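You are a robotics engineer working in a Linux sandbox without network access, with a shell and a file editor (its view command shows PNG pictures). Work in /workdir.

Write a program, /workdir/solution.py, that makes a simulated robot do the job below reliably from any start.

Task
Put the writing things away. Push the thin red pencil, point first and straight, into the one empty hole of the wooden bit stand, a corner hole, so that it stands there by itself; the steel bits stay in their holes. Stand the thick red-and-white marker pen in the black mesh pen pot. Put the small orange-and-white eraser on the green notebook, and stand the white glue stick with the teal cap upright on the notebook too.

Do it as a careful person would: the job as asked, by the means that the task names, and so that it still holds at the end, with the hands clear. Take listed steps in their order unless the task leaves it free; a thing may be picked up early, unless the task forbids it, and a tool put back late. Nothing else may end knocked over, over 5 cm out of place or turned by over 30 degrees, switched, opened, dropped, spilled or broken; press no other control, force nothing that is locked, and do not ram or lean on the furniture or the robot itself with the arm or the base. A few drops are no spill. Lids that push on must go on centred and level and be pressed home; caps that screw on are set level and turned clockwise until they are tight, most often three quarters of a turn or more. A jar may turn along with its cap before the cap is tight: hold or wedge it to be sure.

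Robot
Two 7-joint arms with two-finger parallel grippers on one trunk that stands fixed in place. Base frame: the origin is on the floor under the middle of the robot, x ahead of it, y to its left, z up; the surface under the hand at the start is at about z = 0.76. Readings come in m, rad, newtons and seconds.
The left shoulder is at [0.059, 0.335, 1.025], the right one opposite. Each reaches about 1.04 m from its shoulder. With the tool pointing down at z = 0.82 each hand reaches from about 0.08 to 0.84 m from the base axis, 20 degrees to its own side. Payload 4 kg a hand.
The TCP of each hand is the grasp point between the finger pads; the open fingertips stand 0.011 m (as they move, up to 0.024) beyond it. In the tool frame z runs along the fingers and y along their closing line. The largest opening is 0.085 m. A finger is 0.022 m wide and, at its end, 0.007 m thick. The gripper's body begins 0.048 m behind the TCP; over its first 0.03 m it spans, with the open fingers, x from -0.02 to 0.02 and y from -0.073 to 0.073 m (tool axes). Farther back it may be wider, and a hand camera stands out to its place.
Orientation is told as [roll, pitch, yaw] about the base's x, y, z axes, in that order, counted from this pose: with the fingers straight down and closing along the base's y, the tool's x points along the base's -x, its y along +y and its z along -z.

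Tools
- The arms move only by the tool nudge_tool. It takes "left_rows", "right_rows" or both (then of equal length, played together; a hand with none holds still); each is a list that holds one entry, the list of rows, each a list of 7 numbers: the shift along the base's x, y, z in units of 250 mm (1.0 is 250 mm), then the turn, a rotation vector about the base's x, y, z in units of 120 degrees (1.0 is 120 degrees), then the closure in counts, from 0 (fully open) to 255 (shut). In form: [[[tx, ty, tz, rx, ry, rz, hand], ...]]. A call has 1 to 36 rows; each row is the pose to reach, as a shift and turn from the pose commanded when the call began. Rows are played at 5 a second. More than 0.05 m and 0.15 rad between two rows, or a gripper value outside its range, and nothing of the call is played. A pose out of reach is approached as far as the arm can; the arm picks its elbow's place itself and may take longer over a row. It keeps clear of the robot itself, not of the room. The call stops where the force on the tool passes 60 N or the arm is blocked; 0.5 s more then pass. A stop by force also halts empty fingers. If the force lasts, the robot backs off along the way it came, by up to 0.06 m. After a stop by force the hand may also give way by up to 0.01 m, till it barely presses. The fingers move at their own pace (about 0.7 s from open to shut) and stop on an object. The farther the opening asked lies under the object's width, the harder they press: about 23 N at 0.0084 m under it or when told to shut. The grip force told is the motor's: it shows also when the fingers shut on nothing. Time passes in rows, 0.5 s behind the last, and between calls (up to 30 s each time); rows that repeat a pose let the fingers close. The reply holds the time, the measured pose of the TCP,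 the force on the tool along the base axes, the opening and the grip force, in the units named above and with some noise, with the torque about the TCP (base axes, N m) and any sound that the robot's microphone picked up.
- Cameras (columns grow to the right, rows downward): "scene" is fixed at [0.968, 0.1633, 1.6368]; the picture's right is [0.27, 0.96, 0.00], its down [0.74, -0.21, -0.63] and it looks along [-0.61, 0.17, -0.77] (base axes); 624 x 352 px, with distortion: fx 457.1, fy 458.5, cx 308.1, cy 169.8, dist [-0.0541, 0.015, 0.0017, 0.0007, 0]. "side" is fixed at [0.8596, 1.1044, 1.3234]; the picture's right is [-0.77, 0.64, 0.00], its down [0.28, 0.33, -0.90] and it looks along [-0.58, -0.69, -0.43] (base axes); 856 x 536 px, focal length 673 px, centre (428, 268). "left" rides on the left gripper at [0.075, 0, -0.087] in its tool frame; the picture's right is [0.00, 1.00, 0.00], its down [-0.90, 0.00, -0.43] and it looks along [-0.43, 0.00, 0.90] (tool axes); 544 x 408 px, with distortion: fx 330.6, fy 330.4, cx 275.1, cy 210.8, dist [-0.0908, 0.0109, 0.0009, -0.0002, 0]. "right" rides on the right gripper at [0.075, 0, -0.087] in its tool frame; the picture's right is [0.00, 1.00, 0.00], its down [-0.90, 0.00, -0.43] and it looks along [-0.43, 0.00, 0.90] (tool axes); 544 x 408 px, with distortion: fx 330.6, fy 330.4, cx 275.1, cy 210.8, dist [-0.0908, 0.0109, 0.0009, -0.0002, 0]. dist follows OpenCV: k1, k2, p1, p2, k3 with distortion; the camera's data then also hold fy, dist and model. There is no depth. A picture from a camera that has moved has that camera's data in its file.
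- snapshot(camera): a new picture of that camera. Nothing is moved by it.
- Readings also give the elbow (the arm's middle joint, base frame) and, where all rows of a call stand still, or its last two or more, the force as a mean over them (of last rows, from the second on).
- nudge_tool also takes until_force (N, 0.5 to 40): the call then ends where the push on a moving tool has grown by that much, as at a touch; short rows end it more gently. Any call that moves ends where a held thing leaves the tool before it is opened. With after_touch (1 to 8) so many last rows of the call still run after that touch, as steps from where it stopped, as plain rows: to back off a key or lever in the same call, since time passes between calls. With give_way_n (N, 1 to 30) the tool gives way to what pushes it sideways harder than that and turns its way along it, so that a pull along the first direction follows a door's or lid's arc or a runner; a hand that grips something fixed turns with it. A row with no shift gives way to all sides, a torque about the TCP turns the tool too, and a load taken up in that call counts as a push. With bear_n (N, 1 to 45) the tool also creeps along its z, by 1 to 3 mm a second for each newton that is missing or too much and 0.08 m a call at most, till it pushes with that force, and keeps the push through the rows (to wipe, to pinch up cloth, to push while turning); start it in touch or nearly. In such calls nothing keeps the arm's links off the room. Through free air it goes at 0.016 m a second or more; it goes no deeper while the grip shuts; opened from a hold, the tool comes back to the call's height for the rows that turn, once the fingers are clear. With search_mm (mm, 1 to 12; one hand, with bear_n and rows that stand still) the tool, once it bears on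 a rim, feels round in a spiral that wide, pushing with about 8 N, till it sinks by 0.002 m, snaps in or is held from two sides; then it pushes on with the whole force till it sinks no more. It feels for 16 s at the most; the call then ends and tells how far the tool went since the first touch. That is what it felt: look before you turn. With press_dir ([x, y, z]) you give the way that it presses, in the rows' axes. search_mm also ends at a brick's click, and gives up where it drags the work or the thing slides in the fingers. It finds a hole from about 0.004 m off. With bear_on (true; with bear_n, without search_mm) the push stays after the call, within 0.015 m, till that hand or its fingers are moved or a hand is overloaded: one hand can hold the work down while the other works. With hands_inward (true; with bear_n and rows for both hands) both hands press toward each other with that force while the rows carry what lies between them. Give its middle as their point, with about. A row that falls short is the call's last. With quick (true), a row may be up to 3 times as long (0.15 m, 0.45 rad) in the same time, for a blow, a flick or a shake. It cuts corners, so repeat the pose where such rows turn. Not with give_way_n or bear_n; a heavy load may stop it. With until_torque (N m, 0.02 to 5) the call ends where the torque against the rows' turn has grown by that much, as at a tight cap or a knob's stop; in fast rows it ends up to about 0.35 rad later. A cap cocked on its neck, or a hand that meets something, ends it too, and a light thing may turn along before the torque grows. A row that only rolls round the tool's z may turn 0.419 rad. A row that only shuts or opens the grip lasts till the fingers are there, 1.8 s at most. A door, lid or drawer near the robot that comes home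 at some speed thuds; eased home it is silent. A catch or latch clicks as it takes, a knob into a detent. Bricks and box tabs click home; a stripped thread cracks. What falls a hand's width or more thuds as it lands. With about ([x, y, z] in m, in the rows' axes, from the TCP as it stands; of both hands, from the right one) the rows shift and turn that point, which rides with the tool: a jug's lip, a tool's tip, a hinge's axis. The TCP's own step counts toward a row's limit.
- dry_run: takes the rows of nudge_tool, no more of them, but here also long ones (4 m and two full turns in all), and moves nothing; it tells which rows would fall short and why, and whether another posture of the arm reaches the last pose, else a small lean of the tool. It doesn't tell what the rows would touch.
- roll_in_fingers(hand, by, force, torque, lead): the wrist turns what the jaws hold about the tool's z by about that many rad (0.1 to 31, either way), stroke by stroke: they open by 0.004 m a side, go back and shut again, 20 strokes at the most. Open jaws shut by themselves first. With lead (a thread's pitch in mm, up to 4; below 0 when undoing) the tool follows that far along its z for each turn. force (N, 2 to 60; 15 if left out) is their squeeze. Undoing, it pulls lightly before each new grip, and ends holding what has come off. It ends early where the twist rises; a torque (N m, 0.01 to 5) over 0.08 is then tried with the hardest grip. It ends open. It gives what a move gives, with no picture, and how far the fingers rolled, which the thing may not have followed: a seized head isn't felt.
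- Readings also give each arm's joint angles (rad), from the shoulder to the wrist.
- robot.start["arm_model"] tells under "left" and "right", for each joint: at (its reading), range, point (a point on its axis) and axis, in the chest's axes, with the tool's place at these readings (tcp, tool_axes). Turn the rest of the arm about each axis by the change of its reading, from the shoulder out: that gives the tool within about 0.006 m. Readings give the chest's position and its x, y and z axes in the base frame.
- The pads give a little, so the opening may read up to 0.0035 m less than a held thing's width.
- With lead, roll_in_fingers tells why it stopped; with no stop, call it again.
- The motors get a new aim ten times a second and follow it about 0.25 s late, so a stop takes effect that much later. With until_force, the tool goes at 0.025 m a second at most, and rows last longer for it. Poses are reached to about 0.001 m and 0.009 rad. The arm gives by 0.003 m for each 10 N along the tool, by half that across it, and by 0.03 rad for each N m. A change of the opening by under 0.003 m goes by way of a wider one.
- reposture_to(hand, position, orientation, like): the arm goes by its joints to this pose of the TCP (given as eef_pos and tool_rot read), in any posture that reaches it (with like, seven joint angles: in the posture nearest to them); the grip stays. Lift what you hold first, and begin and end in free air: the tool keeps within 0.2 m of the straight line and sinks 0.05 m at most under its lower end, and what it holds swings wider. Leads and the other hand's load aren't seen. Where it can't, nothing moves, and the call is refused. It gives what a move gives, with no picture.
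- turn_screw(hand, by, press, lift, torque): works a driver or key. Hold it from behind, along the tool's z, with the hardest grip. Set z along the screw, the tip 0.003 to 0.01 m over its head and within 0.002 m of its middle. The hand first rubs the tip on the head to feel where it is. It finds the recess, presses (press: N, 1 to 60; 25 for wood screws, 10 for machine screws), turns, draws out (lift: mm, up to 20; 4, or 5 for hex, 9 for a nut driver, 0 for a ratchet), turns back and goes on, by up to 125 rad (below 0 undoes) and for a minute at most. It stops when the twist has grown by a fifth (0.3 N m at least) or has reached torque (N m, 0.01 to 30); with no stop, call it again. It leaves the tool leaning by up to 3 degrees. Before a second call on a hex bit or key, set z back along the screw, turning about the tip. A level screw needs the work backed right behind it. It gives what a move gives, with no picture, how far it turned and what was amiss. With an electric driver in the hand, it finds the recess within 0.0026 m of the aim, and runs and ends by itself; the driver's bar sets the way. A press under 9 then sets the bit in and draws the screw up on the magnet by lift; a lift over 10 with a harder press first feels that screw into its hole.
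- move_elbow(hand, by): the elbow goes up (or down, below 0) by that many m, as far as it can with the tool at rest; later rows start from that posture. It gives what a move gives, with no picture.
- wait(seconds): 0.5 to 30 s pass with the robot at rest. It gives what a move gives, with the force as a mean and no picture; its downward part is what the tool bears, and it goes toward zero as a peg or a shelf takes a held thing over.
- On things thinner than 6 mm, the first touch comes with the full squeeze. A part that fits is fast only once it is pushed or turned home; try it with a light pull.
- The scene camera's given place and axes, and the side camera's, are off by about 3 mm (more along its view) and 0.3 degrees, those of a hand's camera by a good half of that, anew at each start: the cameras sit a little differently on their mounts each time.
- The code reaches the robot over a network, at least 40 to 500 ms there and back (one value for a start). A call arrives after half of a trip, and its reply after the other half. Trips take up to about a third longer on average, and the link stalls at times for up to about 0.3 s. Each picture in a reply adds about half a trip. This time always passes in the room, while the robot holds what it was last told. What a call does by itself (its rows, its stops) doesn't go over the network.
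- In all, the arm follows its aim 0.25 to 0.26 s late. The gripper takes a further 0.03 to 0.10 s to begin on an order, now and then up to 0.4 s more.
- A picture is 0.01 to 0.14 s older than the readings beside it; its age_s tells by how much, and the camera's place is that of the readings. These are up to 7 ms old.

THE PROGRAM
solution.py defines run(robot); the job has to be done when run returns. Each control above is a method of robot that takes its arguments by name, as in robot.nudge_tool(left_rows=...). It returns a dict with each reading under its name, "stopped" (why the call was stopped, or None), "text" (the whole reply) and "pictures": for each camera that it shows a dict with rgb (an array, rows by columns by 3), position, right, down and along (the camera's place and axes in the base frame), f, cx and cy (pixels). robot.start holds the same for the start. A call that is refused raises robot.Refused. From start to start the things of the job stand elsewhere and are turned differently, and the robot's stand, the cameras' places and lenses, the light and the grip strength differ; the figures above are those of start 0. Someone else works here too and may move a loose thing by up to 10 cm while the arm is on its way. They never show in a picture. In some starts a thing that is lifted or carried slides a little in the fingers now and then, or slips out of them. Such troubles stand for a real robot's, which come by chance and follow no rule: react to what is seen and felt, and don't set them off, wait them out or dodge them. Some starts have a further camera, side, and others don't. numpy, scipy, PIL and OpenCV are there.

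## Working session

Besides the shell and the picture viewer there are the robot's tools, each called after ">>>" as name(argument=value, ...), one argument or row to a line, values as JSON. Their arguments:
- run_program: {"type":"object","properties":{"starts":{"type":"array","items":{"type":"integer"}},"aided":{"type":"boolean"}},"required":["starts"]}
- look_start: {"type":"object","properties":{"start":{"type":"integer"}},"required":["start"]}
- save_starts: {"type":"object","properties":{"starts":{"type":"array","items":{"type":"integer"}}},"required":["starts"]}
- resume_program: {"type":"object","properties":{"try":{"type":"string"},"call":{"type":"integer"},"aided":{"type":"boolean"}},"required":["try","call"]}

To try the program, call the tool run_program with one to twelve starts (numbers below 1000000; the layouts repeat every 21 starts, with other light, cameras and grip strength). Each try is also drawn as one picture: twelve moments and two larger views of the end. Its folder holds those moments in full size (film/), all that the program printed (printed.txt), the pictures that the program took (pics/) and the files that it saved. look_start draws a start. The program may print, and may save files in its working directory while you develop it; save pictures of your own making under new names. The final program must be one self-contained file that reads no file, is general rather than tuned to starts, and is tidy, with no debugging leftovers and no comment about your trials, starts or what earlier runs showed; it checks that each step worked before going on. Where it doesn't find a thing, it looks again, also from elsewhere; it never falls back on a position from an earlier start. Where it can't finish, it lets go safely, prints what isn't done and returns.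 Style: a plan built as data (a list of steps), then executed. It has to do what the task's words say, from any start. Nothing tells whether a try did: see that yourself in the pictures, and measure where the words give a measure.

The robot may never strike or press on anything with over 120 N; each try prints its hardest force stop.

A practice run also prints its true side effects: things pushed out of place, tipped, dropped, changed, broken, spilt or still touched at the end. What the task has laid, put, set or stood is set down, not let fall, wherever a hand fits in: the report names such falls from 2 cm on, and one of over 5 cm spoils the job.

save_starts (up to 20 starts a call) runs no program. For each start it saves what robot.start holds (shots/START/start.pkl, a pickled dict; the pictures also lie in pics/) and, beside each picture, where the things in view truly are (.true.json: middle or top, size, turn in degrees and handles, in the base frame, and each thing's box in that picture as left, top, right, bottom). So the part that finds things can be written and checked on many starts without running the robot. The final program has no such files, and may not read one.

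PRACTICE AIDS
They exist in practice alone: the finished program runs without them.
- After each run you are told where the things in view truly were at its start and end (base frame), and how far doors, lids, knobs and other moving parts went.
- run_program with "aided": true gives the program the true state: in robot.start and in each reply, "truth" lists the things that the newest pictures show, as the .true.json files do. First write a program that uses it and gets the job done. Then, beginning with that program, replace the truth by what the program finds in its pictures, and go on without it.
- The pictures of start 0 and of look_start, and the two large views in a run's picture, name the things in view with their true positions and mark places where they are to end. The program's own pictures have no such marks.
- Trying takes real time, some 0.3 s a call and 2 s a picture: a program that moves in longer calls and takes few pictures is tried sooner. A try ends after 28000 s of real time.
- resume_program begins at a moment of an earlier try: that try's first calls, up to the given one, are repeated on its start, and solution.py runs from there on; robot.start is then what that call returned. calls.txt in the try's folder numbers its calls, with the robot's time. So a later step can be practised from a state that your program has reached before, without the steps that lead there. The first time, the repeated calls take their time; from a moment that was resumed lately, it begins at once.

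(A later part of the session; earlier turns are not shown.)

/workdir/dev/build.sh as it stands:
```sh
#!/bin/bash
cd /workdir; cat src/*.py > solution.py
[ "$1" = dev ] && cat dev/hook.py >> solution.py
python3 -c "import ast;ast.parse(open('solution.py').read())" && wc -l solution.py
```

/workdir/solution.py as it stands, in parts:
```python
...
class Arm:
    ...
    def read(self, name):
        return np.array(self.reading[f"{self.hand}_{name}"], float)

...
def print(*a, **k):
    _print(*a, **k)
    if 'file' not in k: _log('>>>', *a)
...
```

View /workdir/runs/049_start185/film.png

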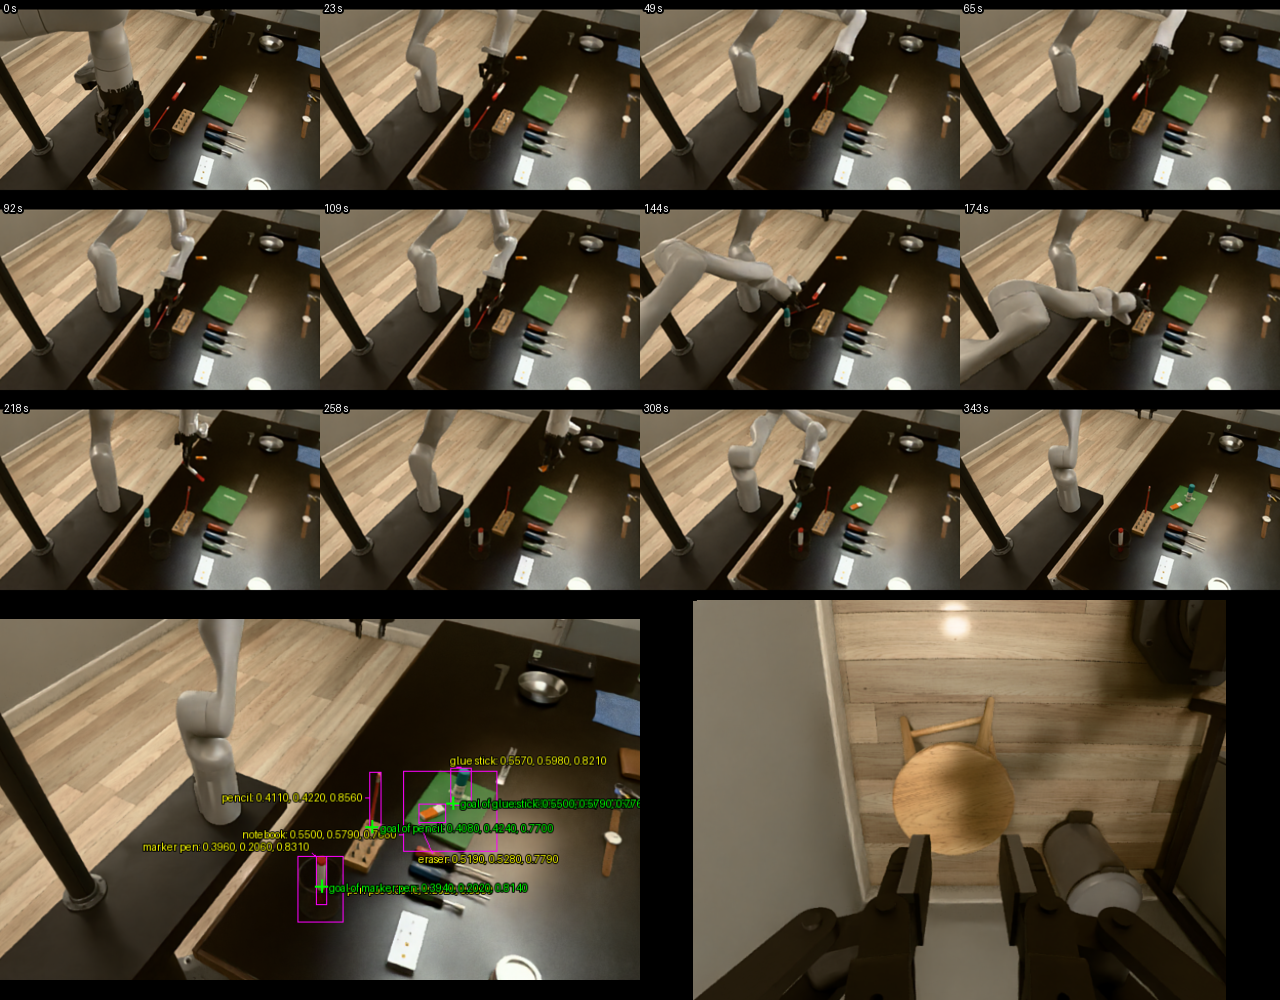

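```bash
cd /workdir && python dev/sum.py 049; python dev/slips.py 049 | cut -c1-200; cat src/25_pot.py src/26_stand.py src/28_hand.py
```

```text
049_start180 161.4 lost 0 dry 0 | 
049_start181 202.3 lost 0 dry 0 | 
049_start182 166.8 lost 1 dry 0 | 
049_start183 158.4 lost 0 dry 0 | 
049_start184 168.1 lost 0 dry 0 | 
049_start185 341.3 lost 0 dry 0 | #42 the pencil didn't stand by itself; #53 the pencil slipped out of the fingers; #69 the pencil slipped out of the fingers; #165 the glue slipped out of the fingers; #179 the glue slipped out of the fingers
049_start186 242.3 lost 0 dry 0 | #22 the pencil slipped out of the fingers; #37 the pencil slipped out of the fingers; #60 ANEW; #146 the glue slipped out of the fingers
049_start187 168.9 lost 0 dry 0 | 
049_start188 164.8 lost 0 dry 0 | 
049_start189 168.8 lost 0 dry 0 | 
049_start190 170.0 lost 0 dry 0 | 
049_start191 169.6 lost 0 dry 0 | #50 the marker slipped out of the fingers
049_start185 pencil  2.1s after grip, moved 0.00 h 0.06 yaw -85 tilt 45 end-hand [ 0.01 -0.04] z 0.764 from pick [ 0.01 -0.04]
049_start185 pencil 10.4s after grip, moved 0.14 h 0.18 yaw 86 tilt -42 end-hand [-0.12 -0.1 ] z 0.764 from pick [-0.02  0.  ]
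049_start185 glue  4.6s after grip, moved 0.13 h 0.21 yaw 72 tilt 27 end-hand [-0.05 -0.03] z 0.773 from pick [0.   0.09]
049_start185 glue  1.6s after grip, moved 0.00 h 0.07 yaw -85 tilt 45 end-hand [ 0.   -0.03] z 0.773 from pick [ 0.   -0.03]
049_start186 pencil  1.4s after grip, moved 0.00 h 0.07 yaw -83 tilt 17 end-hand [-0.01  0.06] z 0.764 from pick [-0.01  0.06]
049_start186 pencil  1.5s after grip, moved 0.00 h 0.07 yaw -84 tilt 17 end-hand [-0.01  0.06] z 0.764 from pick [-0.01  0.06]
049_start186 glue  9.0s after grip, moved 0.52 h 0.14 yaw 67 tilt 20 end-hand [0. 0.] z 0.821 from pick [0.06 0.51]
049_start191 marker  4.2s after grip, moved 0.04 h 0.20 yaw 44 tilt 20 end-hand [0.06 0.06] z 0.77 from pick [0.03 0.03]


def ring_strength(view, xs, ys, z, radius):
    """For each place of a grid, how clearly a level ring of this radius shows round it."""
    cell = xs[1] - xs[0]
    plane = np.stack([*np.meshgrid(xs, ys, indexing="ij"), np.full((len(xs), len(ys)), z)], -1)
    pixels = view.project(plane)
    shade = cv2.GaussianBlur(sample(cv2.GaussianBlur(view.shade, (0, 0), 0.7), pixels), (0, 0), 0.6)
    dull = 1 - np.max([view.colour[name] for name in ("red", "orange", "wood", "green", "teal")], axis=0)
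    seen = cv2.erode(sample(view.open, pixels), np.ones((5, 5)))
    along_x, along_y = np.gradient(shade)
    weight = seen * sample(dull, pixels) / (along_x ** 2 + along_y ** 2 + 0.035 ** 2)
    offsets = np.arange(-int(radius / cell) - 4, int(radius / cell) + 5) * cell
    dx, dy = np.meshgrid(offsets, offsets, indexing="ij")
    ring = np.exp(-0.5 * ((np.hypot(dx, dy) - radius) / 0.0018) ** 2)
    ring, turn = ring / ring.sum(), 2 * np.arctan2(dy, dx)
    return (cv2.filter2D((along_x ** 2 - along_y ** 2) * weight, -1, ring * np.cos(turn), borderType=0)
            + cv2.filter2D(2 * along_x * along_y * weight, -1, ring * np.sin(turn), borderType=0))


def find_pot(views, near=None, within=0.15, avoid=()):
    """The black pot hardly differs from the table; its rim and its foot show as rings."""
    height, cell = KINDS["pot"].size[0], 0.002
    if near is None:
        xs, ys = np.arange(0.15, 1.1, cell), np.arange(-0.9, 1.1, cell)
    else:
        xs, ys = (np.arange(c - within - 0.05, c + within + 0.05, cell) for c in near[:2])
    total = 0.0
    for view in views:
        rim = ring_strength(view, xs, ys, TABLE + height - 0.002, 0.0385)
        foot = ring_strength(view, xs, ys, TABLE + 0.003, 0.036)
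        slack = np.ones((3, 3) if len(views) == 1 else (5, 5))
        strength = np.maximum(0.7 * rim + 0.3 * cv2.dilate(foot, np.ones((3, 3))), 0)
        total = total + cv2.GaussianBlur(cv2.dilate(strength, slack), (0, 0), 1.0)
    for place in avoid:
        total[np.hypot(xs[:, None] - place[0], ys - place[1]) < 0.04] = 0.0
    i, j = np.unravel_index(np.argmax(total), total.shape)
    return Thing("pot", np.array([xs[i], ys[j], TABLE + height / 2]), UP, float(total[i, j]))


def circle(radius, count=12):
    return radius * level(np.linspace(-np.pi, np.pi, count, endpoint=False))


def disc(radius, step):
    """Points of a square grid within a circle."""
    points = step * grid(*[np.arange(-int(radius / step), int(radius / step) + 1)] * 2)
    return points[np.hypot(*points.T) <= radius]


def fit_holes(view, stand):
    """The stand placed more exactly by its pattern of holes; the score says how clear that is."""
    shade = cv2.GaussianBlur(view.shade, (0, 0), 1.0)
    inner = np.vstack([circle(0.0025, 6), [0.003 * UP, 0.006 * UP]])

    def score(params):
        along = level(params[:, 2])
        frames = np.stack([along, np.cross(UP, along), np.broadcast_to(UP, along.shape)], 1)
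        centres = np.column_stack([params[:, :2], np.full(len(params), stand.centre[2])])
        holes = (centres[:, None] + HOLES @ frames)[:, :, None]
        around = view.project(holes + circle(0.009, 8))
        contrast = np.median(sample(shade, around), -1) - sample(shade, view.project(holes + inner)).mean(-1)
        seen, wood = sample(view.open, around).min(-1), sample(view.colour["wood"], around).mean(-1)
        return (seen * np.tanh(contrast / 0.5) * wood + (1 - seen) * 0.2).mean(-1)

    shifts = grid(np.arange(-0.03, 0.031, 0.003), np.arange(-0.012, 0.013, 0.003), (-0.06, 0.0, 0.06))
    guesses = np.column_stack([stand.point(shifts * [1, 1, 0])[:, :2], stand.yaw + shifts[:, 2]])
    params, clarity = climb(score, guesses[np.argmax(score(guesses))], [0.001, 0.001, 0.02], shrinks=3)
    return Thing("stand", np.append(params[:2], stand.centre[2]), level(params[2]), clarity)


def emptiness(view, holes):
    """For each hole, how brown it is inside: an empty one shows wood, the others steel."""
    pixels = view.project(holes[:, None] + np.vstack([circle(0.0012, 6) + z * UP for z in (0.0, 0.002, 0.004)]))
    red, blue = (sample(view.rgb[..., channel].astype(np.float32), pixels).sum(1) for channel in (0, 2))
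    return (red - blue) / (red + blue + 1)


def centre_hole(view, hole):
    """The middle of the dark disc nearest to where the hole is thought to be, and its contrast."""
    offsets = np.arange(-0.0075, 0.0076, 0.0003)
    places = hole + grid(offsets, offsets, (0.0,))
    inside, outside = (sample(view.shade, view.project(places[:, None] + circle(radius, 24)))
                       for radius in (0.003, 0.005))
    contrast = np.tanh((outside - inside) / 0.5).mean(1)
    return places[np.argmax(contrast)], float(contrast.max())


def shows_lettering(view, eraser):
    """Whether the eraser lies with its printed face up. Glare may make the print darker or lighter."""
    image = view.rgb.astype(np.float32)
    detail = np.linalg.norm(cv2.GaussianBlur(image, (0, 0), 0.9) - cv2.GaussianBlur(image, (0, 0), 2.2), axis=2)
    strip = eraser.point(grid(np.linspace(-0.022, 0.0, 60), np.linspace(-0.002, 0.002, 9), (0.006,)))
    return sample(detail, view.project(strip)).mean() > 2.5


def edge(positions, profile):
    """Where a profile falls most steeply."""
    fall = profile[:-8] - profile[8:]
    return np.average(positions[4:-4], weights=np.maximum(fall - 0.4 * fall.max(), 1e-9))


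def paint_ends(view, centre, axis):
    """Where the rear and the front end of the pencil's paint seem to be, measured from where the
    pencil is thought to be: two distances along it and two beside it (NaN where unseen)."""
    across = unit(np.cross(axis, view.eye - centre))
    image = view.rgb.astype(np.float32) @ np.float32([1, -2, 1])

    def redness(lengths, sides, toward=0.0):
        points = lengths[..., None] * axis + sides[..., None] * across + toward * np.cross(across, axis)
        return sample(image, view.project(centre + points))

    sides, stations = np.arange(-0.012, 0.0121, 0.0001), np.linspace(-0.04, 0.05, 10)
    middles = []
    for station in stations:
        profile = redness(station + np.linspace(-0.005, 0.005, 15)[:, None], sides).mean(0)
        middle = sides[np.argmax(np.convolve(profile, np.ones(75), "same"))]
        borders = [middle + outward * np.arange(0.0017, 0.006, 0.0001) for outward in (-1, 1)]
        middles.append(np.mean([edge(border, np.interp(border, sides, profile)) for border in borders]))
    slope, offset = theilslopes(middles, stations, method="joint")[:2]

    def spine(lengths):
        band = offset + slope * lengths[:, None] + np.linspace(-0.0015, 0.0015, 7)
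        return redness(lengths[:, None], band, 0.0036).mean(1)

    def end_of(inner, outer):
        outward = np.sign(outer - inner)
        lengths = np.arange(inner, outer, 0.0005 * outward)
        last = np.argmax(np.cumsum(ramp(spine(lengths), 12, 32) - 0.5))
        window = lengths[last] + outward * np.arange(-0.0045, 0.0026, 0.0001)
        return edge(window, spine(window)) if 4 < last < len(lengths) - 4 else np.nan

    front = end_of(0.02, 0.12)
    rear = np.nan if np.isnan(front) else end_of(front - 0.122, front - 0.152)
    return np.array([rear, front]), offset + slope * np.array([front - PAINT_LENGTH, front])


def find_standing(views, name, kind, foot, play, lean, ways_up):
    """The best fit of a rod whose foot is within `play` of a place and whose slope is at most `lean`."""
    fits = []
    feet, slopes = disc(play, 0.014), disc(lean, 0.7 * kind.size[1] / kind.size[0])
    guesses = np.array([[*place, *slope] for place in feet for slope in slopes])
    for way_up in ways_up:
        def poses(params):
            axes = unit(np.column_stack([params[:, 2:], np.ones(len(params))]))
            return foot + params[:, :2] @ np.eye(2, 3) + axes * kind.size[0] / 2, way_up * axes

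        def score(params):
            allowed = (np.hypot(*params[:, :2].T) <= play) & (np.hypot(*params[:, 2:].T) <= lean)
            return allowed * np.prod([view.match(kind, *poses(params)) for view in views], 0) ** (1 / len(views))

        steps = kind.size[1] * np.array([0.22, 0.22, 2.0, 2.0])
        params, quality = climb(score, guesses[np.argmax(score(guesses))], steps, shrinks=3)
        fits.append(Thing(name, *(value[0] for value in poses(params[None])), quality))
    return max(fits, key=lambda fit: fit.score)


def find_in_pot(view, place):
    floor = np.append(place[:2], TABLE + POT_FLOOR)
    return find_standing([view], "marker", MARKER_IN_POT, floor, 0.036, 0.7, (1, -1))


def find_in_hole(views, floor):
    return find_standing(views, "pencil", PENCIL_IN_HOLE, floor, 0.007, 0.55, (-1,))


# ---------------------------------------------------------------- the hand

MAX_OPENING = 0.085
PAD_HALF_WIDTH = 0.011
CAMERA = np.array([0.075, 0.0, -0.087])
CLEAR_SIGHT = np.array([-0.2, 0.0, 0.98])


def tool_frame(yaw, tilt):
    """Tool axes (columns) with a level closing line. The camera's side faces `yaw`; with
    `tilt` above 0 the fingers point that way too and the camera is on top."""
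    yaw, tilt = np.broadcast_arrays(yaw, tilt)
    ahead, tilt = level(yaw), tilt[..., None]
    x, z = np.cos(tilt) * ahead + np.sin(tilt) * UP, np.sin(tilt) * ahead - np.cos(tilt) * UP
    return np.stack([x, np.cross(z, x), z], -1)


def fingertip(opening):
    """How far the fingertips stand beyond the TCP."""
    return float(np.interp(opening, [0.0, 0.018, 0.031, 0.045, 0.065, 0.085],
                           [0.0243, 0.0242, 0.0234, 0.0218, 0.0177, 0.011]))


def finger_corners(opening):
    """Corner sets, in the tool frame, of the parts of the fingers that the hand's camera sees."""
    tip, gap = fingertip(opening), opening / 2
    pad = grid((-0.012, 0.012), (gap - 0.001, gap + 0.009), (tip + 0.001, tip - 0.04))
    joint = grid((-0.014, 0.014), (gap, gap + 0.018), (tip - 0.028, tip - 0.06))
    link = np.vstack([grid((-0.015, 0.015), (gap + 0.012, gap + 0.026), (tip - 0.038,)),
                      grid((-0.02, 0.02), (0.004, 0.075), (-0.055,))])
    return [part * [1, side, 1] for part in (pad, joint, link) for side in (-1, 1)]


def hand_balls(opening):
    """Balls (x, y, z, radius) in the tool frame that enclose the hand up to the wrist."""
    tip, gap = fingertip(opening), opening / 2
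    finger = np.array([[0, gap + 0.001, tip - 0.010, 0.010], [0, gap + 0.003, tip - 0.028, 0.012],
                       [0, gap + 0.015, tip - 0.050, 0.016], [0, gap / 2 + 0.034, -0.060, 0.020]])
    body = [[0, 0, -0.088, 0.040], [0, 0, -0.130, 0.045], [0, 0, -0.170, 0.055], [0, 0, -0.220, 0.050],
            [0, 0, -0.265, 0.050], [0, 0, -0.310, 0.060], [0.083, 0, -0.100, 0.028], [-0.048, 0, -0.110, 0.030]]
    return np.vstack([finger, finger * [1, -1, 1, 1], body])


def pose_of(position, yaw, tilt):
    """Poses are rows of five numbers: the TCP's place, yaw and tilt."""
    position, yaw, tilt = np.asarray(position, float), np.asarray(yaw, float), np.asarray(tilt, float)
    return np.stack(np.broadcast_arrays(*np.moveaxis(position, -1, 0), yaw, tilt), -1)


def axes_of(poses):
    return tool_frame(poses[..., 3], poses[..., 4])


def pose_with(local, at, yaw, tilt):
    """The pose(s) that bring a point of the tool frame to the place `at`."""
    return pose_of(at - tool_frame(yaw, tilt) @ np.asarray(local, float), yaw, tilt)


def moved(poses, up=0.0, back=0.0, aside=0.0, across=0.0):
    """Poses raised, drawn back along the fingers, or shifted level toward the camera's side
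    or along the closing line."""
    shift = up * UP + axes_of(poses) @ [0.0, across, -back] + aside * level(poses[..., 3])
    return pose_of(poses[..., :3] + shift, poses[..., 3], poses[..., 4])


def looking_at(point, yaw, tilt, distance):
    """The pose(s) from which the hand's camera sees a point clear of the fingers."""
    return pose_with(CAMERA + distance * CLEAR_SIGHT, point, yaw, tilt)


@dataclass
class Load:
    """What a hand holds, in the tool frame. `down` is to point down when it is put away."""
    name: str
    centre: np.ndarray
    axis: np.ndarray
    down: np.ndarray
    width: float

    @property
    def endwise(self):
        return abs(self.down @ self.axis) > 0.7

    @property
    def foot(self):
        return self.centre + self.down * KINDS[self.name].size[0 if self.endwise else 2] / 2

    @property
    def tilt(self):
        """The tool's tilt at which it is the right way up."""
        return float(np.arctan2(-self.down[0], self.down[2]))

    def at(self, pose):
        """The thing, as it is with the hand in this pose."""
        return Thing(self.name, pose[:3] + axes_of(pose) @ self.centre, axes_of(pose) @ self.axis)

    def balls(self):
        length, width, _ = KINDS[self.name].size
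        spine = self.centre + np.linspace(-1, 1, 5)[:, None] * self.axis * (length - width) / 2
        return np.column_stack([spine, np.full(5, width / 2)])

    def corners(self):
        balls = self.balls()
        return (balls[[0, -1], None, :3] + grid(*[(-1, 1)] * 3) * (balls[0, 3] + 0.001)).reshape(-1, 3)
```

```bash
cd /workdir && dev/build.sh && python - <<'E'
import ast,re,collections
src=open('solution.py').read(); tree=ast.parse(src)
names=collections.Counter(re.findall(r'[A-Za-z_]\w*',src))
defs=[]
for n in ast.walk(tree):
    if isinstance(n,(ast.FunctionDef,ast.ClassDef)): defs.append(n.name)
    if isinstance(n,(ast.Import,ast.ImportFrom)): defs+= [(a.asname or a.name) for a in n.names]
    if isinstance(n,ast.Attribute) and isinstance(n.ctx,ast.Store): defs.append(n.attr)
for n in tree.body:
    if isinstance(n,ast.Assign):
        defs+=[x.id for t in n.targets for x in ast.walk(t) if isinstance(x,ast.Name)]
print('used once:',[d for d in set(defs) if names[d]<2])
for f in ast.walk(tree):
    if isinstance(f,ast.FunctionDef):
        st={x.id for x in ast.walk(f) if isinstance(x,ast.Name) and isinstance(x.ctx,ast.Store)}|{a.arg for a in f.args.args}
        ld={x.id for x in ast.walk(f) if isinstance(x,ast.Name) and isinstance(x.ctx,ast.Load)}
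        u=st-ld-{'_','self'}
        if u: print(f.name,u)
print('long:',[(i+1,len(l)) for i,l in enumerate(src.splitlines()) if len(l)>120])
print(re.findall(r'.*(?:truth|open\(|pickle|trial|start \d|debug).*',src))
E
```

```text
1906 solution.py
used once: ['run']
hole_spots {'step'}
pot_spots {'step'}
see_hole {'step'}
long: []
['    trials = np.concatenate([route[None], raised])', '        costs = cost(trials)', '        route = trials[np.argmin(costs)]', '        trials = np.repeat(route[None], 40, 0)', '        trials[4:, 1:3] += changes * spread * [0.05, 0.05, 0.07, 0.6, 0.4]', '        trials[1:4] += np.array([0.15, 0.4, 1.0])[:, None, None] * (np.linspace(start, goal, 4) - route)']
```

```bash
cd /workdir && sed -i 's/\btrials\b/routes/g' src/30_model.py && dev/build.sh && tail -22 src/30_model.py && md5sum solution.py && cp solution.py dev/cand_050.py
```

```text
1906 solution.py
        least_height = np.minimum(least_height, height[:, end] - 0.004 + 0.7 * np.linalg.norm(away[..., :2], axis=-1))
    closeness = np.maximum(least_gap - gap, 0).max((1, 2)) + 0.4 * np.maximum(least_height - height, 0).max((1, 2))
    length = duration(steps).sum(1) + 2 * np.linalg.norm(steps[..., :3], axis=-1).sum(1)
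    length += 30 * np.tanh((duration(np.diff(poses, axis=1)) * hazard(poses[:, 1:])).sum(1) / 30)
    return length + np.maximum(strains.max(1) - strains[:, 0], strains[:, -1]) + RULED_OUT * closeness / 0.015


def best_route(start, goal, cost):
    """Bends the straight way at two corners for as long as that lowers its cost."""
    rng = np.random.default_rng(0)
    route = np.linspace(start, goal, 4)
    raised = np.array([[start, moved(start, up=up), moved(goal, up=max(start[2] + up - goal[2], 0)), goal]
                       for up in (0.03, 0.06, 0.1, 0.15, 0.2, 0.26)])
    routes = np.concatenate([route[None], raised])
    for spread in (1.0, 1.0, 1.0, 0.7, 0.7, 0.5, 0.5, 0.5, 0.3, 0.3, 0.2, 0.2):
        costs = cost(routes)
        route = routes[np.argmin(costs)]
        routes = np.repeat(route[None], 40, 0)
        changes = rng.normal(size=(36, 2, 5)) * (rng.random((36, 2, 5)) < 0.3)
        routes[4:, 1:3] += changes * spread * [0.05, 0.05, 0.07, 0.6, 0.4]
        routes[1:4] += np.array([0.15, 0.4, 1.0])[:, None, None] * (np.linspace(start, goal, 4) - route)
    return route, float(costs.min())
d5580f65b9813996d3b480953c99a552  solution.py
```

>>> run_program(
  starts=[192,193,194,195,196,197,198,199,200,201,202,203],
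)

```text
start 192: the program ran to its end; ended at 370 s after 258 calls; force stops 0; side effects: none; picture: runs/050_start192/film.png
truly, at the start (base frame, m): pencil middle [0.58, -0.014, 0.764], turned -135.0 degrees; stand hole for the size eight star bit top [0.697, -0.02, 0.77], turned -135.0 degrees; marker pen middle [0.721, 0.127, 0.769], turned -135.0 degrees; pen pot middle [0.354, -0.182, 0.809], turned 43.0 degrees; eraser middle [0.873, 0.152, 0.766], turned -66.0 degrees; notebook middle [0.964, -0.115, 0.766], turned -150.0 degrees; glue stick middle [0.535, -0.183, 0.808], turned -143.0 degrees
truly, at the end (base frame, m): pencil middle [0.692, -0.022, 0.856], turned 43.0 degrees; stand hole for the size eight star bit top [0.695, -0.02, 0.77], turned -134.0 degrees; marker pen middle [0.353, -0.183, 0.831], turned -131.0 degrees; pen pot middle [0.354, -0.182, 0.809], turned 43.0 degrees; eraser middle [0.909, -0.092, 0.779], turned -43.0 degrees; notebook middle [0.964, -0.115, 0.766], turned -150.0 degrees; glue stick middle [0.945, -0.154, 0.821], turned 149.0 degrees
  the pencil didn't stand by itself
  the pencil doesn't meet the stand where it should
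  the pencil slipped out of the fingers
  the pencil slipped out of the fingers
  the eraser slipped out of the fingers
  the eraser slipped out of the fingers

start 193: the program ran to its end; ended at 179 s after 106 calls; force stops 0; side effects: none; picture: runs/050_start193/film.png
truly, at the start (base frame, m): pencil middle [0.509, 0.057, 0.764], turned -135.0 degrees; stand hole for the size eight star bit top [0.626, 0.05, 0.77], turned -135.0 degrees; marker pen middle [0.651, 0.198, 0.769], turned -135.0 degrees; pen pot middle [0.414, -0.187, 0.809], turned 49.0 degrees; eraser middle [0.843, 0.456, 0.766], turned -116.0 degrees; notebook middle [0.919, -0.022, 0.766], turned -51.0 degrees; glue stick middle [0.365, -0.133, 0.808], turned -35.0 degrees; small cross bit middle [0.558, -0.018, 0.783], turned -45.0 degrees; narrow flat bit middle [0.576, -0.036, 0.783], turned -45.0 degrees; size twenty star bit middle [0.575, -0.001, 0.783], turned -45.0 degrees; four millimetre hex bit middle [0.593, -0.019, 0.783], turned -45.0 degrees; screw test block middle [0.587, -0.233, 0.77], turned -129.0 degrees; size fifteen star bit middle [0.592, 0.016, 0.783], turned -45.0 degrees; three millimetre hex bit middle [0.61, -0.002, 0.783], turned -45.0 degrees; bit stand middle [0.601, 0.007, 0.769], turned -135.0 degrees; size ten star bit middle [0.609, 0.033, 0.783], turned -45.0 degrees
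truly, at the end (base frame, m): pencil middle [0.627, 0.046, 0.856], turned 111.0 degrees; stand hole for the size eight star bit top [0.626, 0.05, 0.77], turned -135.0 degrees; marker pen middle [0.414, -0.184, 0.831], turned -115.0 degrees; pen pot middle [0.414, -0.187, 0.809], turned 49.0 degrees; eraser middle [0.861, -0.036, 0.779], turned 162.0 degrees; notebook middle [0.919, -0.022, 0.766], turned -51.0 degrees; glue stick middle [0.92, 0.01, 0.821], turned -10.0 degrees; right lamp switch middle [0.571, -0.947, 1.124], turned to 9.0 degrees (shut -9.0, open 9.0); ring light switch middle [0.61, -0.907, 1.124], turned to 9.0 degrees (shut -9.0, open 9.0); left lamp switch middle [0.65, -0.868, 1.124], turned to 9.0 degrees (shut -9.0, open 9.0)
truly, parts that move: right lamp switch turns from -9 (shut) to 9 (open) degrees: 9 at the start, 9 to 9 on the way, 9 at the end; ring light switch turns from -9 (shut) to 9 (open) degrees: 9 at the start, 9 to 9 on the way, 9 at the end; left lamp switch turns from -9 (shut) to 9 (open) degrees: 9 at the start, 9 to 9 on the way, 9 at the end

start 194: the program ran to its end; ended at 166 s after 105 calls; force stops 0; side effects: none; picture: runs/050_start194/film.png
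truly, at the start (base frame, m): pencil middle [0.37, 0.4, 0.764], turned -90.0 degrees; stand hole for the size eight star bit top [0.457, 0.478, 0.77], turned -90.0 degrees; marker pen middle [0.37, 0.6, 0.769], turned -90.0 degrees; pen pot middle [0.458, 0.158, 0.809], turned 9.0 degrees; eraser middle [0.438, 0.936, 0.766], turned -68.0 degrees; notebook middle [0.543, 0.717, 0.766], turned -9.0 degrees; glue stick middle [0.3, 0.142, 0.808], turned 18.0 degrees; size twenty star bit middle [0.457, 0.406, 0.783], turned 0.0 degrees; small cross bit middle [0.457, 0.382, 0.783], turned 0.0 degrees; size ten star bit middle [0.457, 0.454, 0.783], turned 0.0 degrees; four millimetre hex bit middle [0.483, 0.406, 0.783], turned 0.0 degrees; three millimetre hex bit middle [0.483, 0.43, 0.783], turned 0.0 degrees; narrow flat bit middle [0.483, 0.382, 0.783], turned 0.0 degrees; two and a half millimetre hex bit middle [0.483, 0.454, 0.783], turned 0.0 degrees; two millimetre hex bit middle [0.483, 0.478, 0.783], turned 0.0 degrees; bit stand middle [0.47, 0.43, 0.769], turned -90.0 degrees
truly, at the end (base frame, m): pencil middle [0.453, 0.48, 0.856], turned -10.0 degrees; stand hole for the size eight star bit top [0.457, 0.479, 0.77], turned -90.0 degrees; marker pen middle [0.456, 0.162, 0.831], turned -65.0 degrees; pen pot middle [0.458, 0.158, 0.809], turned 9.0 degrees; eraser middle [0.52, 0.767, 0.779], turned -112.0 degrees; notebook middle [0.543, 0.717, 0.766], turned -9.0 degrees; glue stick middle [0.505, 0.694, 0.821], turned 115.0 degrees

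start 195: the program ran to its end; ended at 164 s after 108 calls; force stops 0; side effects: none; picture: runs/050_start195/film.png
truly, at the start (base frame, m): pencil middle [0.37, 0.4, 0.764], turned -90.0 degrees; stand hole for the size eight star bit top [0.457, 0.478, 0.77], turned -90.0 degrees; marker pen middle [0.37, 0.6, 0.769], turned -90.0 degrees; pen pot middle [0.483, 0.148, 0.809], turned 71.0 degrees; eraser middle [0.519, 0.877, 0.766], turned 43.0 degrees; notebook middle [0.654, 0.596, 0.766], turned -86.0 degrees; glue stick middle [0.438, 0.255, 0.808], turned 176.0 degrees; right slotted screw middle [0.634, 0.214, 0.777], turned -84.0 degrees; screw test block middle [0.63, 0.25, 0.77], turned -84.0 degrees; size fifteen star bit middle [0.457, 0.43, 0.783], turned 0.0 degrees; left cross screw middle [0.626, 0.286, 0.777], turned -84.0 degrees; size twenty star bit middle [0.457, 0.406, 0.783], turned 0.0 degrees; small cross bit middle [0.457, 0.382, 0.783], turned 0.0 degrees; three millimetre hex bit middle [0.483, 0.43, 0.783], turned 0.0 degrees; two and a half millimetre hex bit middle [0.483, 0.454, 0.783], turned 0.0 degrees; four millimetre hex bit middle [0.483, 0.406, 0.783], turned 0.0 degrees
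truly, at the end (base frame, m): pencil middle [0.461, 0.481, 0.856], turned -146.0 degrees; stand hole for the size eight star bit top [0.459, 0.479, 0.77], turned -91.0 degrees; marker pen middle [0.485, 0.151, 0.831], turned -81.0 degrees; pen pot middle [0.483, 0.148, 0.809], turned 71.0 degrees; eraser middle [0.603, 0.586, 0.779], turned -8.0 degrees; notebook middle [0.654, 0.596, 0.766], turned -86.0 degrees; glue stick middle [0.676, 0.593, 0.821], turned -118.0 degrees

start 196: the program ran to its end; ended at 293 s after 186 calls; force stops 0; side effects: none; picture: runs/050_start196/film.png
truly, at the start (base frame, m): pencil middle [0.544, 0.092, 0.764], turned -135.0 degrees; stand hole for the size eight star bit top [0.661, 0.086, 0.77], turned -135.0 degrees; marker pen middle [0.686, 0.233, 0.769], turned -135.0 degrees; pen pot middle [0.38, -0.02, 0.809], turned -106.0 degrees; eraser middle [0.928, 0.424, 0.766], turned 153.0 degrees; notebook middle [0.9, 0.192, 0.766], turned -37.0 degrees; glue stick middle [0.417, -0.112, 0.808], turned -82.0 degrees; small cross bit middle [0.593, 0.018, 0.783], turned -45.0 degrees; narrow flat bit middle [0.612, -0.001, 0.783], turned -45.0 degrees; size twenty star bit middle [0.61, 0.035, 0.783], turned -45.0 degrees
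truly, at the end (base frame, m): pencil middle [0.662, 0.081, 0.856], turned 90.0 degrees; stand hole for the size eight star bit top [0.662, 0.085, 0.77], turned -135.0 degrees; marker pen middle [0.377, -0.018, 0.831], turned -155.0 degrees; pen pot middle [0.38, -0.02, 0.809], turned -106.0 degrees; eraser middle [0.9, 0.135, 0.779], turned 129.0 degrees; notebook middle [0.9, 0.192, 0.766], turned -37.0 degrees; glue stick middle [0.917, 0.207, 0.821], turned -166.0 degrees; right lamp switch middle [0.606, -0.911, 1.124], turned to 9.0 degrees (shut -9.0, open 9.0); ring light switch middle [0.646, -0.872, 1.124], turned to 9.0 degrees (shut -9.0, open 9.0)
truly, parts that move: right lamp switch turns from -9 (shut) to 9 (open) degrees: 9 at the start, 9 to 9 on the way, 9 at the end; ring light switch turns from -9 (shut) to 9 (open) degrees: 9 at the start, 9 to 9 on the way, 9 at the end
  the marker slipped out of the fingers
  the eraser slipped out of the fingers
  the glue slipped out of the fingers
  the glue slipped out of the fingers

start 197: the program ran to its end; ended at 331 s after 260 calls; force stops 0; side effects: none; picture: runs/050_start197/film.png
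truly, at the start (base frame, m): pencil middle [0.544, 0.021, 0.764], turned -135.0 degrees; stand hole for the size eight star bit top [0.661, 0.015, 0.77], turned -135.0 degrees; marker pen middle [0.686, 0.163, 0.769], turned -135.0 degrees; pen pot middle [0.434, -0.247, 0.809], turned 50.0 degrees; eraser middle [0.834, 0.32, 0.766], turned -123.0 degrees; notebook middle [0.909, 0.123, 0.766], turned -32.0 degrees; glue stick middle [0.528, -0.113, 0.808], turned 35.0 degrees; small cross bit middle [0.593, -0.053, 0.783], turned -45.0 degrees; narrow flat bit middle [0.612, -0.071, 0.783], turned -45.0 degrees; size twenty star bit middle [0.61, -0.036, 0.783], turned -45.0 degrees; four millimetre hex bit middle [0.629, -0.054, 0.783], turned -45.0 degrees
truly, at the end (base frame, m): pencil middle [0.662, 0.01, 0.856], turned 90.0 degrees; stand hole for the size eight star bit top [0.662, 0.014, 0.77], turned -135.0 degrees; marker pen middle [0.434, -0.24, 0.831], turned -138.0 degrees; pen pot middle [0.434, -0.247, 0.809], turned 50.0 degrees; eraser middle [0.915, 0.06, 0.779], turned -135.0 degrees; notebook middle [0.909, 0.123, 0.766], turned -32.0 degrees; glue stick middle [0.927, 0.143, 0.821], turned 127.0 degrees; right lamp switch middle [0.606, -0.982, 1.124], turned to 9.0 degrees (shut -9.0, open 9.0)
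truly, parts that move: right lamp switch turns from -9 (shut) to 9 (open) degrees: 9 at the start, 9 to 9 on the way, 9 at the end
  the pencil slipped out of the fingers
  the pencil slipped out of the fingers
  the stand doesn't stay where it was seen
  the pencil slipped out of the fingers
  the marker slipped out of the fingers
  the eraser slipped out of the fingers

start 198: the program ran to its end; ended at 193 s after 100 calls; force stops 0; side effects: none; picture: runs/050_start198/film.png
truly, at the start (base frame, m): pencil middle [0.544, 0.092, 0.764], turned -135.0 degrees; stand hole for the size eight star bit top [0.661, 0.086, 0.77], turned -135.0 degrees; marker pen middle [0.686, 0.233, 0.769], turned -135.0 degrees; pen pot middle [0.312, -0.093, 0.809], turned 25.0 degrees; eraser middle [0.792, 0.348, 0.766], turned -107.0 degrees; notebook middle [0.897, 0.198, 0.766], turned -125.0 degrees; glue stick middle [0.487, -0.126, 0.808], turned -2.0 degrees
truly, at the end (base frame, m): pencil middle [0.664, 0.081, 0.856], turned 127.0 degrees; stand hole for the size eight star bit top [0.662, 0.084, 0.77], turned -136.0 degrees; marker pen middle [0.307, -0.093, 0.831], turned -132.0 degrees; pen pot middle [0.312, -0.093, 0.809], turned 25.0 degrees; eraser middle [0.85, 0.223, 0.779], turned -140.0 degrees; notebook middle [0.897, 0.198, 0.766], turned -125.0 degrees; glue stick middle [0.913, 0.183, 0.821], turned 80.0 degrees; right lamp switch middle [0.606, -0.911, 1.124], turned to 9.0 degrees (shut -9.0, open 9.0); ring light switch middle [0.646, -0.872, 1.124], turned to 9.0 degrees (shut -9.0, open 9.0)
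truly, parts that move: right lamp switch turns from -9 (shut) to 9 (open) degrees: 9 at the start, 9 to 9 on the way, 9 at the end; ring light switch turns from -9 (shut) to 9 (open) degrees: 9 at the start, 9 to 9 on the way, 9 at the end

start 199: the program ran to its end; ended at 157 s after 109 calls; force stops 0; side effects: none; picture: runs/050_start199/film.png
truly, at the start (base frame, m): pencil middle [0.52, -0.15, 0.764], turned -90.0 degrees; stand hole for the size eight star bit top [0.607, -0.072, 0.77], turned -90.0 degrees; marker pen middle [0.52, 0.05, 0.769], turned -90.0 degrees; pen pot middle [0.476, -0.353, 0.809], turned -156.0 degrees; eraser middle [0.654, 0.412, 0.766], turned 15.0 degrees; notebook middle [0.797, 0.076, 0.766], turned 80.0 degrees; glue stick middle [0.519, -0.44, 0.808], turned 6.0 degrees; small cross bit middle [0.607, -0.168, 0.783], turned 0.0 degrees; size twenty star bit middle [0.607, -0.144, 0.783], turned 0.0 degrees; size fifteen star bit middle [0.607, -0.12, 0.783], turned 0.0 degrees; narrow flat bit middle [0.633, -0.168, 0.783], turned 0.0 degrees; size ten star bit middle [0.607, -0.096, 0.783], turned 0.0 degrees; four millimetre hex bit middle [0.633, -0.144, 0.783], turned 0.0 degrees; three millimetre hex bit middle [0.633, -0.12, 0.783], turned 0.0 degrees; bit stand middle [0.62, -0.12, 0.769], turned -90.0 degrees; two and a half millimetre hex bit middle [0.633, -0.096, 0.783], turned 0.0 degrees
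truly, at the end (base frame, m): pencil middle [0.612, -0.073, 0.856], turned -178.0 degrees; stand hole for the size eight star bit top [0.609, -0.072, 0.77], turned -91.0 degrees; marker pen middle [0.481, -0.371, 0.83], turned -51.0 degrees; pen pot middle [0.476, -0.355, 0.809], turned -156.0 degrees; eraser middle [0.747, 0.087, 0.779], turned -43.0 degrees; notebook middle [0.797, 0.076, 0.766], turned 80.0 degrees; glue stick middle [0.82, 0.073, 0.821], turned -96.0 degrees
truly, parts that move: calliper slide slides from 0 (shut) to 100 (open) mm: -0 at the start, -0 to -0 on the way, -0 at the end
  the marker slipped out of the fingers over the pot

start 200: the program ran to its end; ended at 162 s after 100 calls; force stops 0; side effects: none; picture: runs/050_start200/film.png
truly, at the start (base frame, m): pencil middle [0.42, 0.4, 0.764], turned -90.0 degrees; stand hole for the size eight star bit top [0.507, 0.478, 0.77], turned -90.0 degrees; marker pen middle [0.42, 0.6, 0.769], turned -90.0 degrees; pen pot middle [0.497, 0.101, 0.809], turned 36.0 degrees; eraser middle [0.429, 0.833, 0.766], turned -17.0 degrees; notebook middle [0.703, 0.67, 0.766], turned -87.0 degrees; glue stick middle [0.469, 0.259, 0.808], turned 85.0 degrees; two millimetre hex bit middle [0.533, 0.478, 0.783], turned 0.0 degrees; size ten star bit middle [0.507, 0.454, 0.783], turned 0.0 degrees; two and a half millimetre hex bit middle [0.533, 0.454, 0.783], turned 0.0 degrees; size fifteen star bit middle [0.507, 0.43, 0.783], turned 0.0 degrees; three millimetre hex bit middle [0.533, 0.43, 0.783], turned 0.0 degrees; bit stand middle [0.52, 0.43, 0.769], turned -90.0 degrees; size twenty star bit middle [0.507, 0.406, 0.783], turned 0.0 degrees; four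 millimetre hex bit middle [0.533, 0.406, 0.783], turned 0.0 degrees; small cross bit middle [0.507, 0.382, 0.783], turned 0.0 degrees
truly, at the end (base frame, m): pencil middle [0.504, 0.481, 0.856], turned -43.0 degrees; stand hole for the size eight star bit top [0.507, 0.478, 0.77], turned -90.0 degrees; marker pen middle [0.496, 0.102, 0.831], turned -79.0 degrees; pen pot middle [0.497, 0.101, 0.809], turned 36.0 degrees; eraser middle [0.65, 0.665, 0.779], turned -86.0 degrees; notebook middle [0.703, 0.67, 0.766], turned -87.0 degrees; glue stick middle [0.729, 0.668, 0.821], turned 76.0 degrees

start 201: the program ran to its end; ended at 181 s after 108 calls; force stops 0; side effects: none; picture: runs/050_start201/film.png
truly, at the start (base frame, m): pencil middle [0.32, 0.45, 0.764], turned -90.0 degrees; stand hole for the size eight star bit top [0.407, 0.528, 0.77], turned -90.0 degrees; marker pen middle [0.32, 0.65, 0.769], turned -90.0 degrees; pen pot middle [0.33, 0.221, 0.809], turned 152.0 degrees; eraser middle [0.355, 0.925, 0.766], turned -94.0 degrees; notebook middle [0.676, 0.694, 0.766], turned 113.0 degrees; glue stick middle [0.441, 0.154, 0.808], turned 52.0 degrees; size twenty star bit middle [0.407, 0.456, 0.783], turned 0.0 degrees; four millimetre hex bit middle [0.433, 0.456, 0.783], turned 0.0 degrees; size fifteen star bit middle [0.407, 0.48, 0.783], turned 0.0 degrees; three millimetre hex bit middle [0.433, 0.48, 0.783], turned 0.0 degrees; size ten star bit middle [0.407, 0.504, 0.783], turned 0.0 degrees; two and a half millimetre hex bit middle [0.433, 0.504, 0.783], turned 0.0 degrees; bit stand middle [0.42, 0.48, 0.769], turned -90.0 degrees; left slotted screw middle [0.581, 0.288, 0.777], turned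 -84.0 degrees; two millimetre hex bit middle [0.433, 0.528, 0.783], turned 0.0 degrees
truly, at the end (base frame, m): pencil middle [0.403, 0.531, 0.856], turned -38.0 degrees; stand hole for the size eight star bit top [0.406, 0.529, 0.77], turned -90.0 degrees; marker pen middle [0.335, 0.225, 0.831], turned -110.0 degrees; pen pot middle [0.33, 0.221, 0.809], turned 152.0 degrees; eraser middle [0.626, 0.68, 0.779], turned -159.0 degrees; notebook middle [0.676, 0.694, 0.766], turned 113.0 degrees; glue stick middle [0.696, 0.708, 0.821], turned -16.0 degrees; two millimetre hex bit middle [0.432, 0.529, 0.783], turned 0.0 degrees; size ten star bit middle [0.406, 0.505, 0.783], turned 0.0 degrees; two and a half millimetre hex bit middle [0.432, 0.505, 0.783], turned 0.0 degrees

start 202: the program ran to its end; ended at 210 s after 123 calls; force stops 0; side effects: none; picture: runs/050_start202/film.png
truly, at the start (base frame, m): pencil middle [0.509, -0.014, 0.764], turned -135.0 degrees; stand hole for the size eight star bit top [0.626, -0.021, 0.77], turned -135.0 degrees; marker pen middle [0.651, 0.127, 0.769], turned -135.0 degrees; pen pot middle [0.325, -0.189, 0.809], turned 68.0 degrees; eraser middle [0.894, 0.221, 0.766], turned 119.0 degrees; notebook middle [0.838, 0.056, 0.766], turned 132.0 degrees; glue stick middle [0.552, -0.163, 0.808], turned 170.0 degrees; small cross bit middle [0.558, -0.088, 0.783], turned -45.0 degrees; narrow flat bit middle [0.576, -0.107, 0.783], turned -45.0 degrees; size twenty star bit middle [0.575, -0.071, 0.783], turned -45.0 degrees; four millimetre hex bit middle [0.593, -0.09, 0.783], turned -45.0 degrees; size fifteen star bit middle [0.592, -0.054, 0.783], turned -45.0 degrees; three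 millimetre hex bit middle [0.61, -0.073, 0.783], turned -45.0 degrees; bit stand middle [0.601, -0.064, 0.769], turned -135.0 degrees; size ten star bit middle [0.609, -0.037, 0.783], turned -45.0 degrees; two and a half millimetre hex bit middle [0.627, -0.056, 0.783], turned -45.0 degrees
truly, at the end (base frame, m): pencil middle [0.628, -0.026, 0.856], turned 122.0 degrees; stand hole for the size eight star bit top [0.627, -0.022, 0.77], turned -136.0 degrees; marker pen middle [0.325, -0.189, 0.831], turned -117.0 degrees; pen pot middle [0.325, -0.189, 0.809], turned 68.0 degrees; eraser middle [0.871, 0.096, 0.779], turned 101.0 degrees; notebook middle [0.838, 0.056, 0.766], turned 132.0 degrees; glue stick middle [0.818, 0.04, 0.821], turned 122.0 degrees; right lamp switch middle [0.571, -1.018, 1.124], turned to 9.0 degrees (shut -9.0, open 9.0); ring light switch middle [0.61, -0.978, 1.124], turned to 9.0 degrees (shut -9.0, open 9.0)
truly, parts that move: right lamp switch turns from -9 (shut) to 9 (open) degrees: 9 at the start, 9 to 9 on the way, 9 at the end; ring light switch turns from -9 (shut) to 9 (open) degrees: 9 at the start, 9 to 9 on the way, 9 at the end
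  the notebook doesn't stay where it was seen

start 203: the program ran to its end; ended at 231 s after 159 calls; force stops 0; side effects: none; picture: runs/050_start203/film.png
truly, at the start (base frame, m): pencil middle [0.509, 0.057, 0.764], turned -135.0 degrees; stand hole for the size eight star bit top [0.626, 0.05, 0.77], turned -135.0 degrees; marker pen middle [0.651, 0.198, 0.769], turned -135.0 degrees; pen pot middle [0.335, -0.171, 0.809], turned -73.0 degrees; eraser middle [0.727, 0.27, 0.766], turned 126.0 degrees; notebook middle [0.868, -0.03, 0.766], turned 54.0 degrees; glue stick middle [0.495, 0.089, 0.808], turned 123.0 degrees; size fifteen star bit middle [0.592, 0.016, 0.783], turned -45.0 degrees; size ten star bit middle [0.609, 0.033, 0.783], turned -45.0 degrees; size twenty star bit middle [0.575, -0.001, 0.783], turned -45.0 degrees; small cross bit middle [0.558, -0.018, 0.783], turned -45.0 degrees; bit stand middle [0.601, 0.007, 0.769], turned -135.0 degrees; three millimetre hex bit middle [0.61, -0.002, 0.783], turned -45.0 degrees; four millimetre hex bit middle [0.593, -0.019, 0.783], turned -45.0 degrees; narrow flat bit middle [0.576, -0.036, 0.783], turned -45.0 degrees
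truly, at the end (base frame, m): pencil middle [0.626, 0.047, 0.856], turned 98.0 degrees; stand hole for the size eight star bit top [0.626, 0.05, 0.77], turned -135.0 degrees; marker pen middle [0.329, -0.179, 0.831], turned -61.0 degrees; pen pot middle [0.335, -0.171, 0.809], turned -73.0 degrees; eraser middle [0.829, -0.002, 0.779], turned 145.0 degrees; notebook middle [0.868, -0.03, 0.766], turned 54.0 degrees; glue stick middle [0.885, -0.044, 0.821], turned -169.0 degrees; right lamp switch middle [0.571, -0.947, 1.124], turned to 9.0 degrees (shut -9.0, open 9.0); ring light switch middle [0.61, -0.907, 1.124], turned to 9.0 degrees (shut -9.0, open 9.0); left lamp switch middle [0.65, -0.868, 1.124], turned to 9.0 degrees (shut -9.0, open 9.0)
truly, parts that move: right lamp switch turns from -9 (shut) to 9 (open) degrees: 9 at the start, 9 to 9 on the way, 9 at the end; ring light switch turns from -9 (shut) to 9 (open) degrees: 9 at the start, 9 to 9 on the way, 9 at the end; left lamp switch turns from -9 (shut) to 9 (open) degrees: 9 at the start, 9 to 9 on the way, 9 at the end
  the marker slipped out of the fingers
  the marker slipped out of the fingers
  the eraser slipped out of the fingers
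```

```bash
cd /workdir; ls runs/050_start202 runs/050_start202/pics | head -80 | tr '\n' ' '; echo; awk '{printf "%s:%s:%s ", $1,$2,substr($4,1,4)}' runs/050_start202/calls.txt; echo; cat dev/mont.py | head -30; cat runs/050_start202/pics/$(ls runs/050_start202/pics | grep json | tail -5 | head -1)
```

```text
runs/050_start202: calls.txt film film.png pics printed.txt solution.py  runs/050_start202/pics: 000_left.json 000_left.png 000_right.json 000_right.png 000_scene.json 000_scene.png 000_side.json 000_side.png 008_right.json 008_right.png 012_right.json 012_right.png 019_left.json 019_left.png 022_left.json 022_left.png 026_left.json 026_left.png 031_left.json 031_left.png 035_left.json 035_left.png 039_left.json 039_left.png 040_left.json 040_left.png 044_left.json 044_left.png 046_left.json 046_left.png 048_left.json 048_left.png 054_left.json 054_left.png 058_left.json 058_left.png 064_left.json 064_left.png 067_left.json 067_left.png 075_left.json 075_left.png 082_left.json 082_left.png 086_left.json 086_left.png 089_left.json 089_left.png 097_left.json 097_left.png 104_left.json 104_left.png 108_left.json 108_left.png 111_left.json 111_left.png 118_left.json 118_left.png 122_left.json 122_left.png 125_left.json 125_left.png 128_left.json 128_left.png 132_left.json 132_left.png 135_left.json 135_left.png 138_left.json 138_left.png 145_left.json 
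1:5.9:repo 2:6.6:dry_ 3:10.9:nudg 4:11.7:dry_ 5:14.7:nudg 6:15.1:snap 7:16.1:dry_ 8:19.0:nudg 9:19.4:snap 10:20.5:dry_ 11:24.6:nudg 12:25.4:dry_ 13:30.7:nudg 14:31.0:snap 15:32.1:dry_ 16:34.1:nudg 17:34.4:snap 18:37.9:nudg 19:39.4:nudg 20:39.8:snap 21:41.7:nudg 22:42.6:dry_ 23:46.6:nudg 24:46.9:snap 25:49.0:nudg 26:52.5:nudg 27:52.9:snap 28:54.9:nudg 29:58.0:nudg 30:58.3:snap 31:58.9:snap 32:61.0:nudg 33:63.9:nudg 34:64.3:snap 35:66.2:nudg 36:66.6:snap 37:68.1:nudg 38:68.5:snap 39:70.0:nudg 40:71.8:nudg 41:72.6:dry_ 42:74.6:nudg 43:75.0:snap 44:76.0:dry_ 45:78.8:nudg 46:79.3:snap 47:80.3:dry_ 48:85.0:nudg 49:89.6:nudg 50:90.0:snap 51:91.0:dry_ 52:92.9:nudg 53:93.4:snap 54:96.0:nudg 55:97.5:nudg 56:99.3:nudg 57:100.2:dry_ 58:104.5:nudg 59:104.9:snap 60:105.9:dry_ 61:108.2:nudg 62:115.5:nudg 63:116.9:nudg 64:118.9:nudg 65:119.2:snap 66:120.6:dry_ 67:124.7:nudg 68:125.0:snap 69:126.4:dry_ 70:128.9:nudg 71:129.3:snap 72:131.9:nudg 73:133.9:nudg 74:135.6:nudg 75:136.3:dry_ 76:139.1:nudg 77:139.5:snap 78:140.5:dry_ 79:142.8:nudg 80:145.8:nudg 81:147.2:nudg 82:149.4:nudg 83:149.8:snap 84:151.4:dry_ 85:155.1:nudg 86:155.5:snap 87:156.9:dry_ 88:159.1:nudg 89:159.4:snap 90:163.7:nudg 91:165.2:nudg 92:166.9:nudg 93:167.8:dry_ 94:171.5:nudg 95:171.9:snap 96:173.1:dry_ 97:174.7:nudg 98:175.1:snap 99:176.2:dry_ 100:177.9:nudg 101:178.3:snap 102:179.4:dry_ 103:181.2:nudg 104:181.5:snap 105:182.6:dry_ 106:184.3:nudg 107:184.7:snap 108:185.8:dry_ 109:187.6:nudg 110:187.9:snap 111:189.0:dry_ 112:190.7:nudg 113:191.0:snap 114:192.1:dry_ 115:194.5:nudg 116:198.6:nudg 117:199.9:nudg 118:202.1:nudg 119:202.5:snap 120:203.4:dry_ 121:209.1:nudg 122:209.5:snap 123:210.0:snap 
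# mont.py out RUN:n RUN:n ...  -> montage of the snapshots that follow/equal call n
import sys,glob,pickle,cv2,numpy as np
ims=[]
for a in sys.argv[2:]:
    run,n=a.split(':'); fs=[f for f in sorted(glob.glob(f'/workdir/runs/{run}/v*.pkl')) if int(f[-7:-4])>=int(n)]
    d=pickle.load(open(fs[0],'rb')); im=cv2.imdecode(d['picture']['rgb'],1)[...,::-1]
    im=cv2.resize(np.ascontiguousarray(im),(544,408)); cv2.putText(im,run[4:]+':'+fs[0][-7:-4],(5,18),0,0.55,(0,255,255),1); ims.append(im)
k=2 if len(ims) in (2,4) else 3 if len(ims)>1 else 1
while len(ims)%k: ims.append(ims[0]*0)
cv2.imwrite(f'/workdir/view/{sys.argv[1]}.png',np.vstack([np.hstack(ims[i:i+k]) for i in range(0,len(ims),k)]))
{"position": [0.7796, 0.0346, 1.1463], "right": [-0.3037, -0.9528, -0.0057], "down": [-0.9487, 0.3019, 0.0942], "along": [-0.0881, 0.0341, -0.9955], "f": 330.6, "cx": 275.1, "cy": 210.8, "fy": 330.4, "dist": [-0.0908, 0.0109, 0.0009, -0.0002, 0], "model": "radial", "age_s": 0.018}
```

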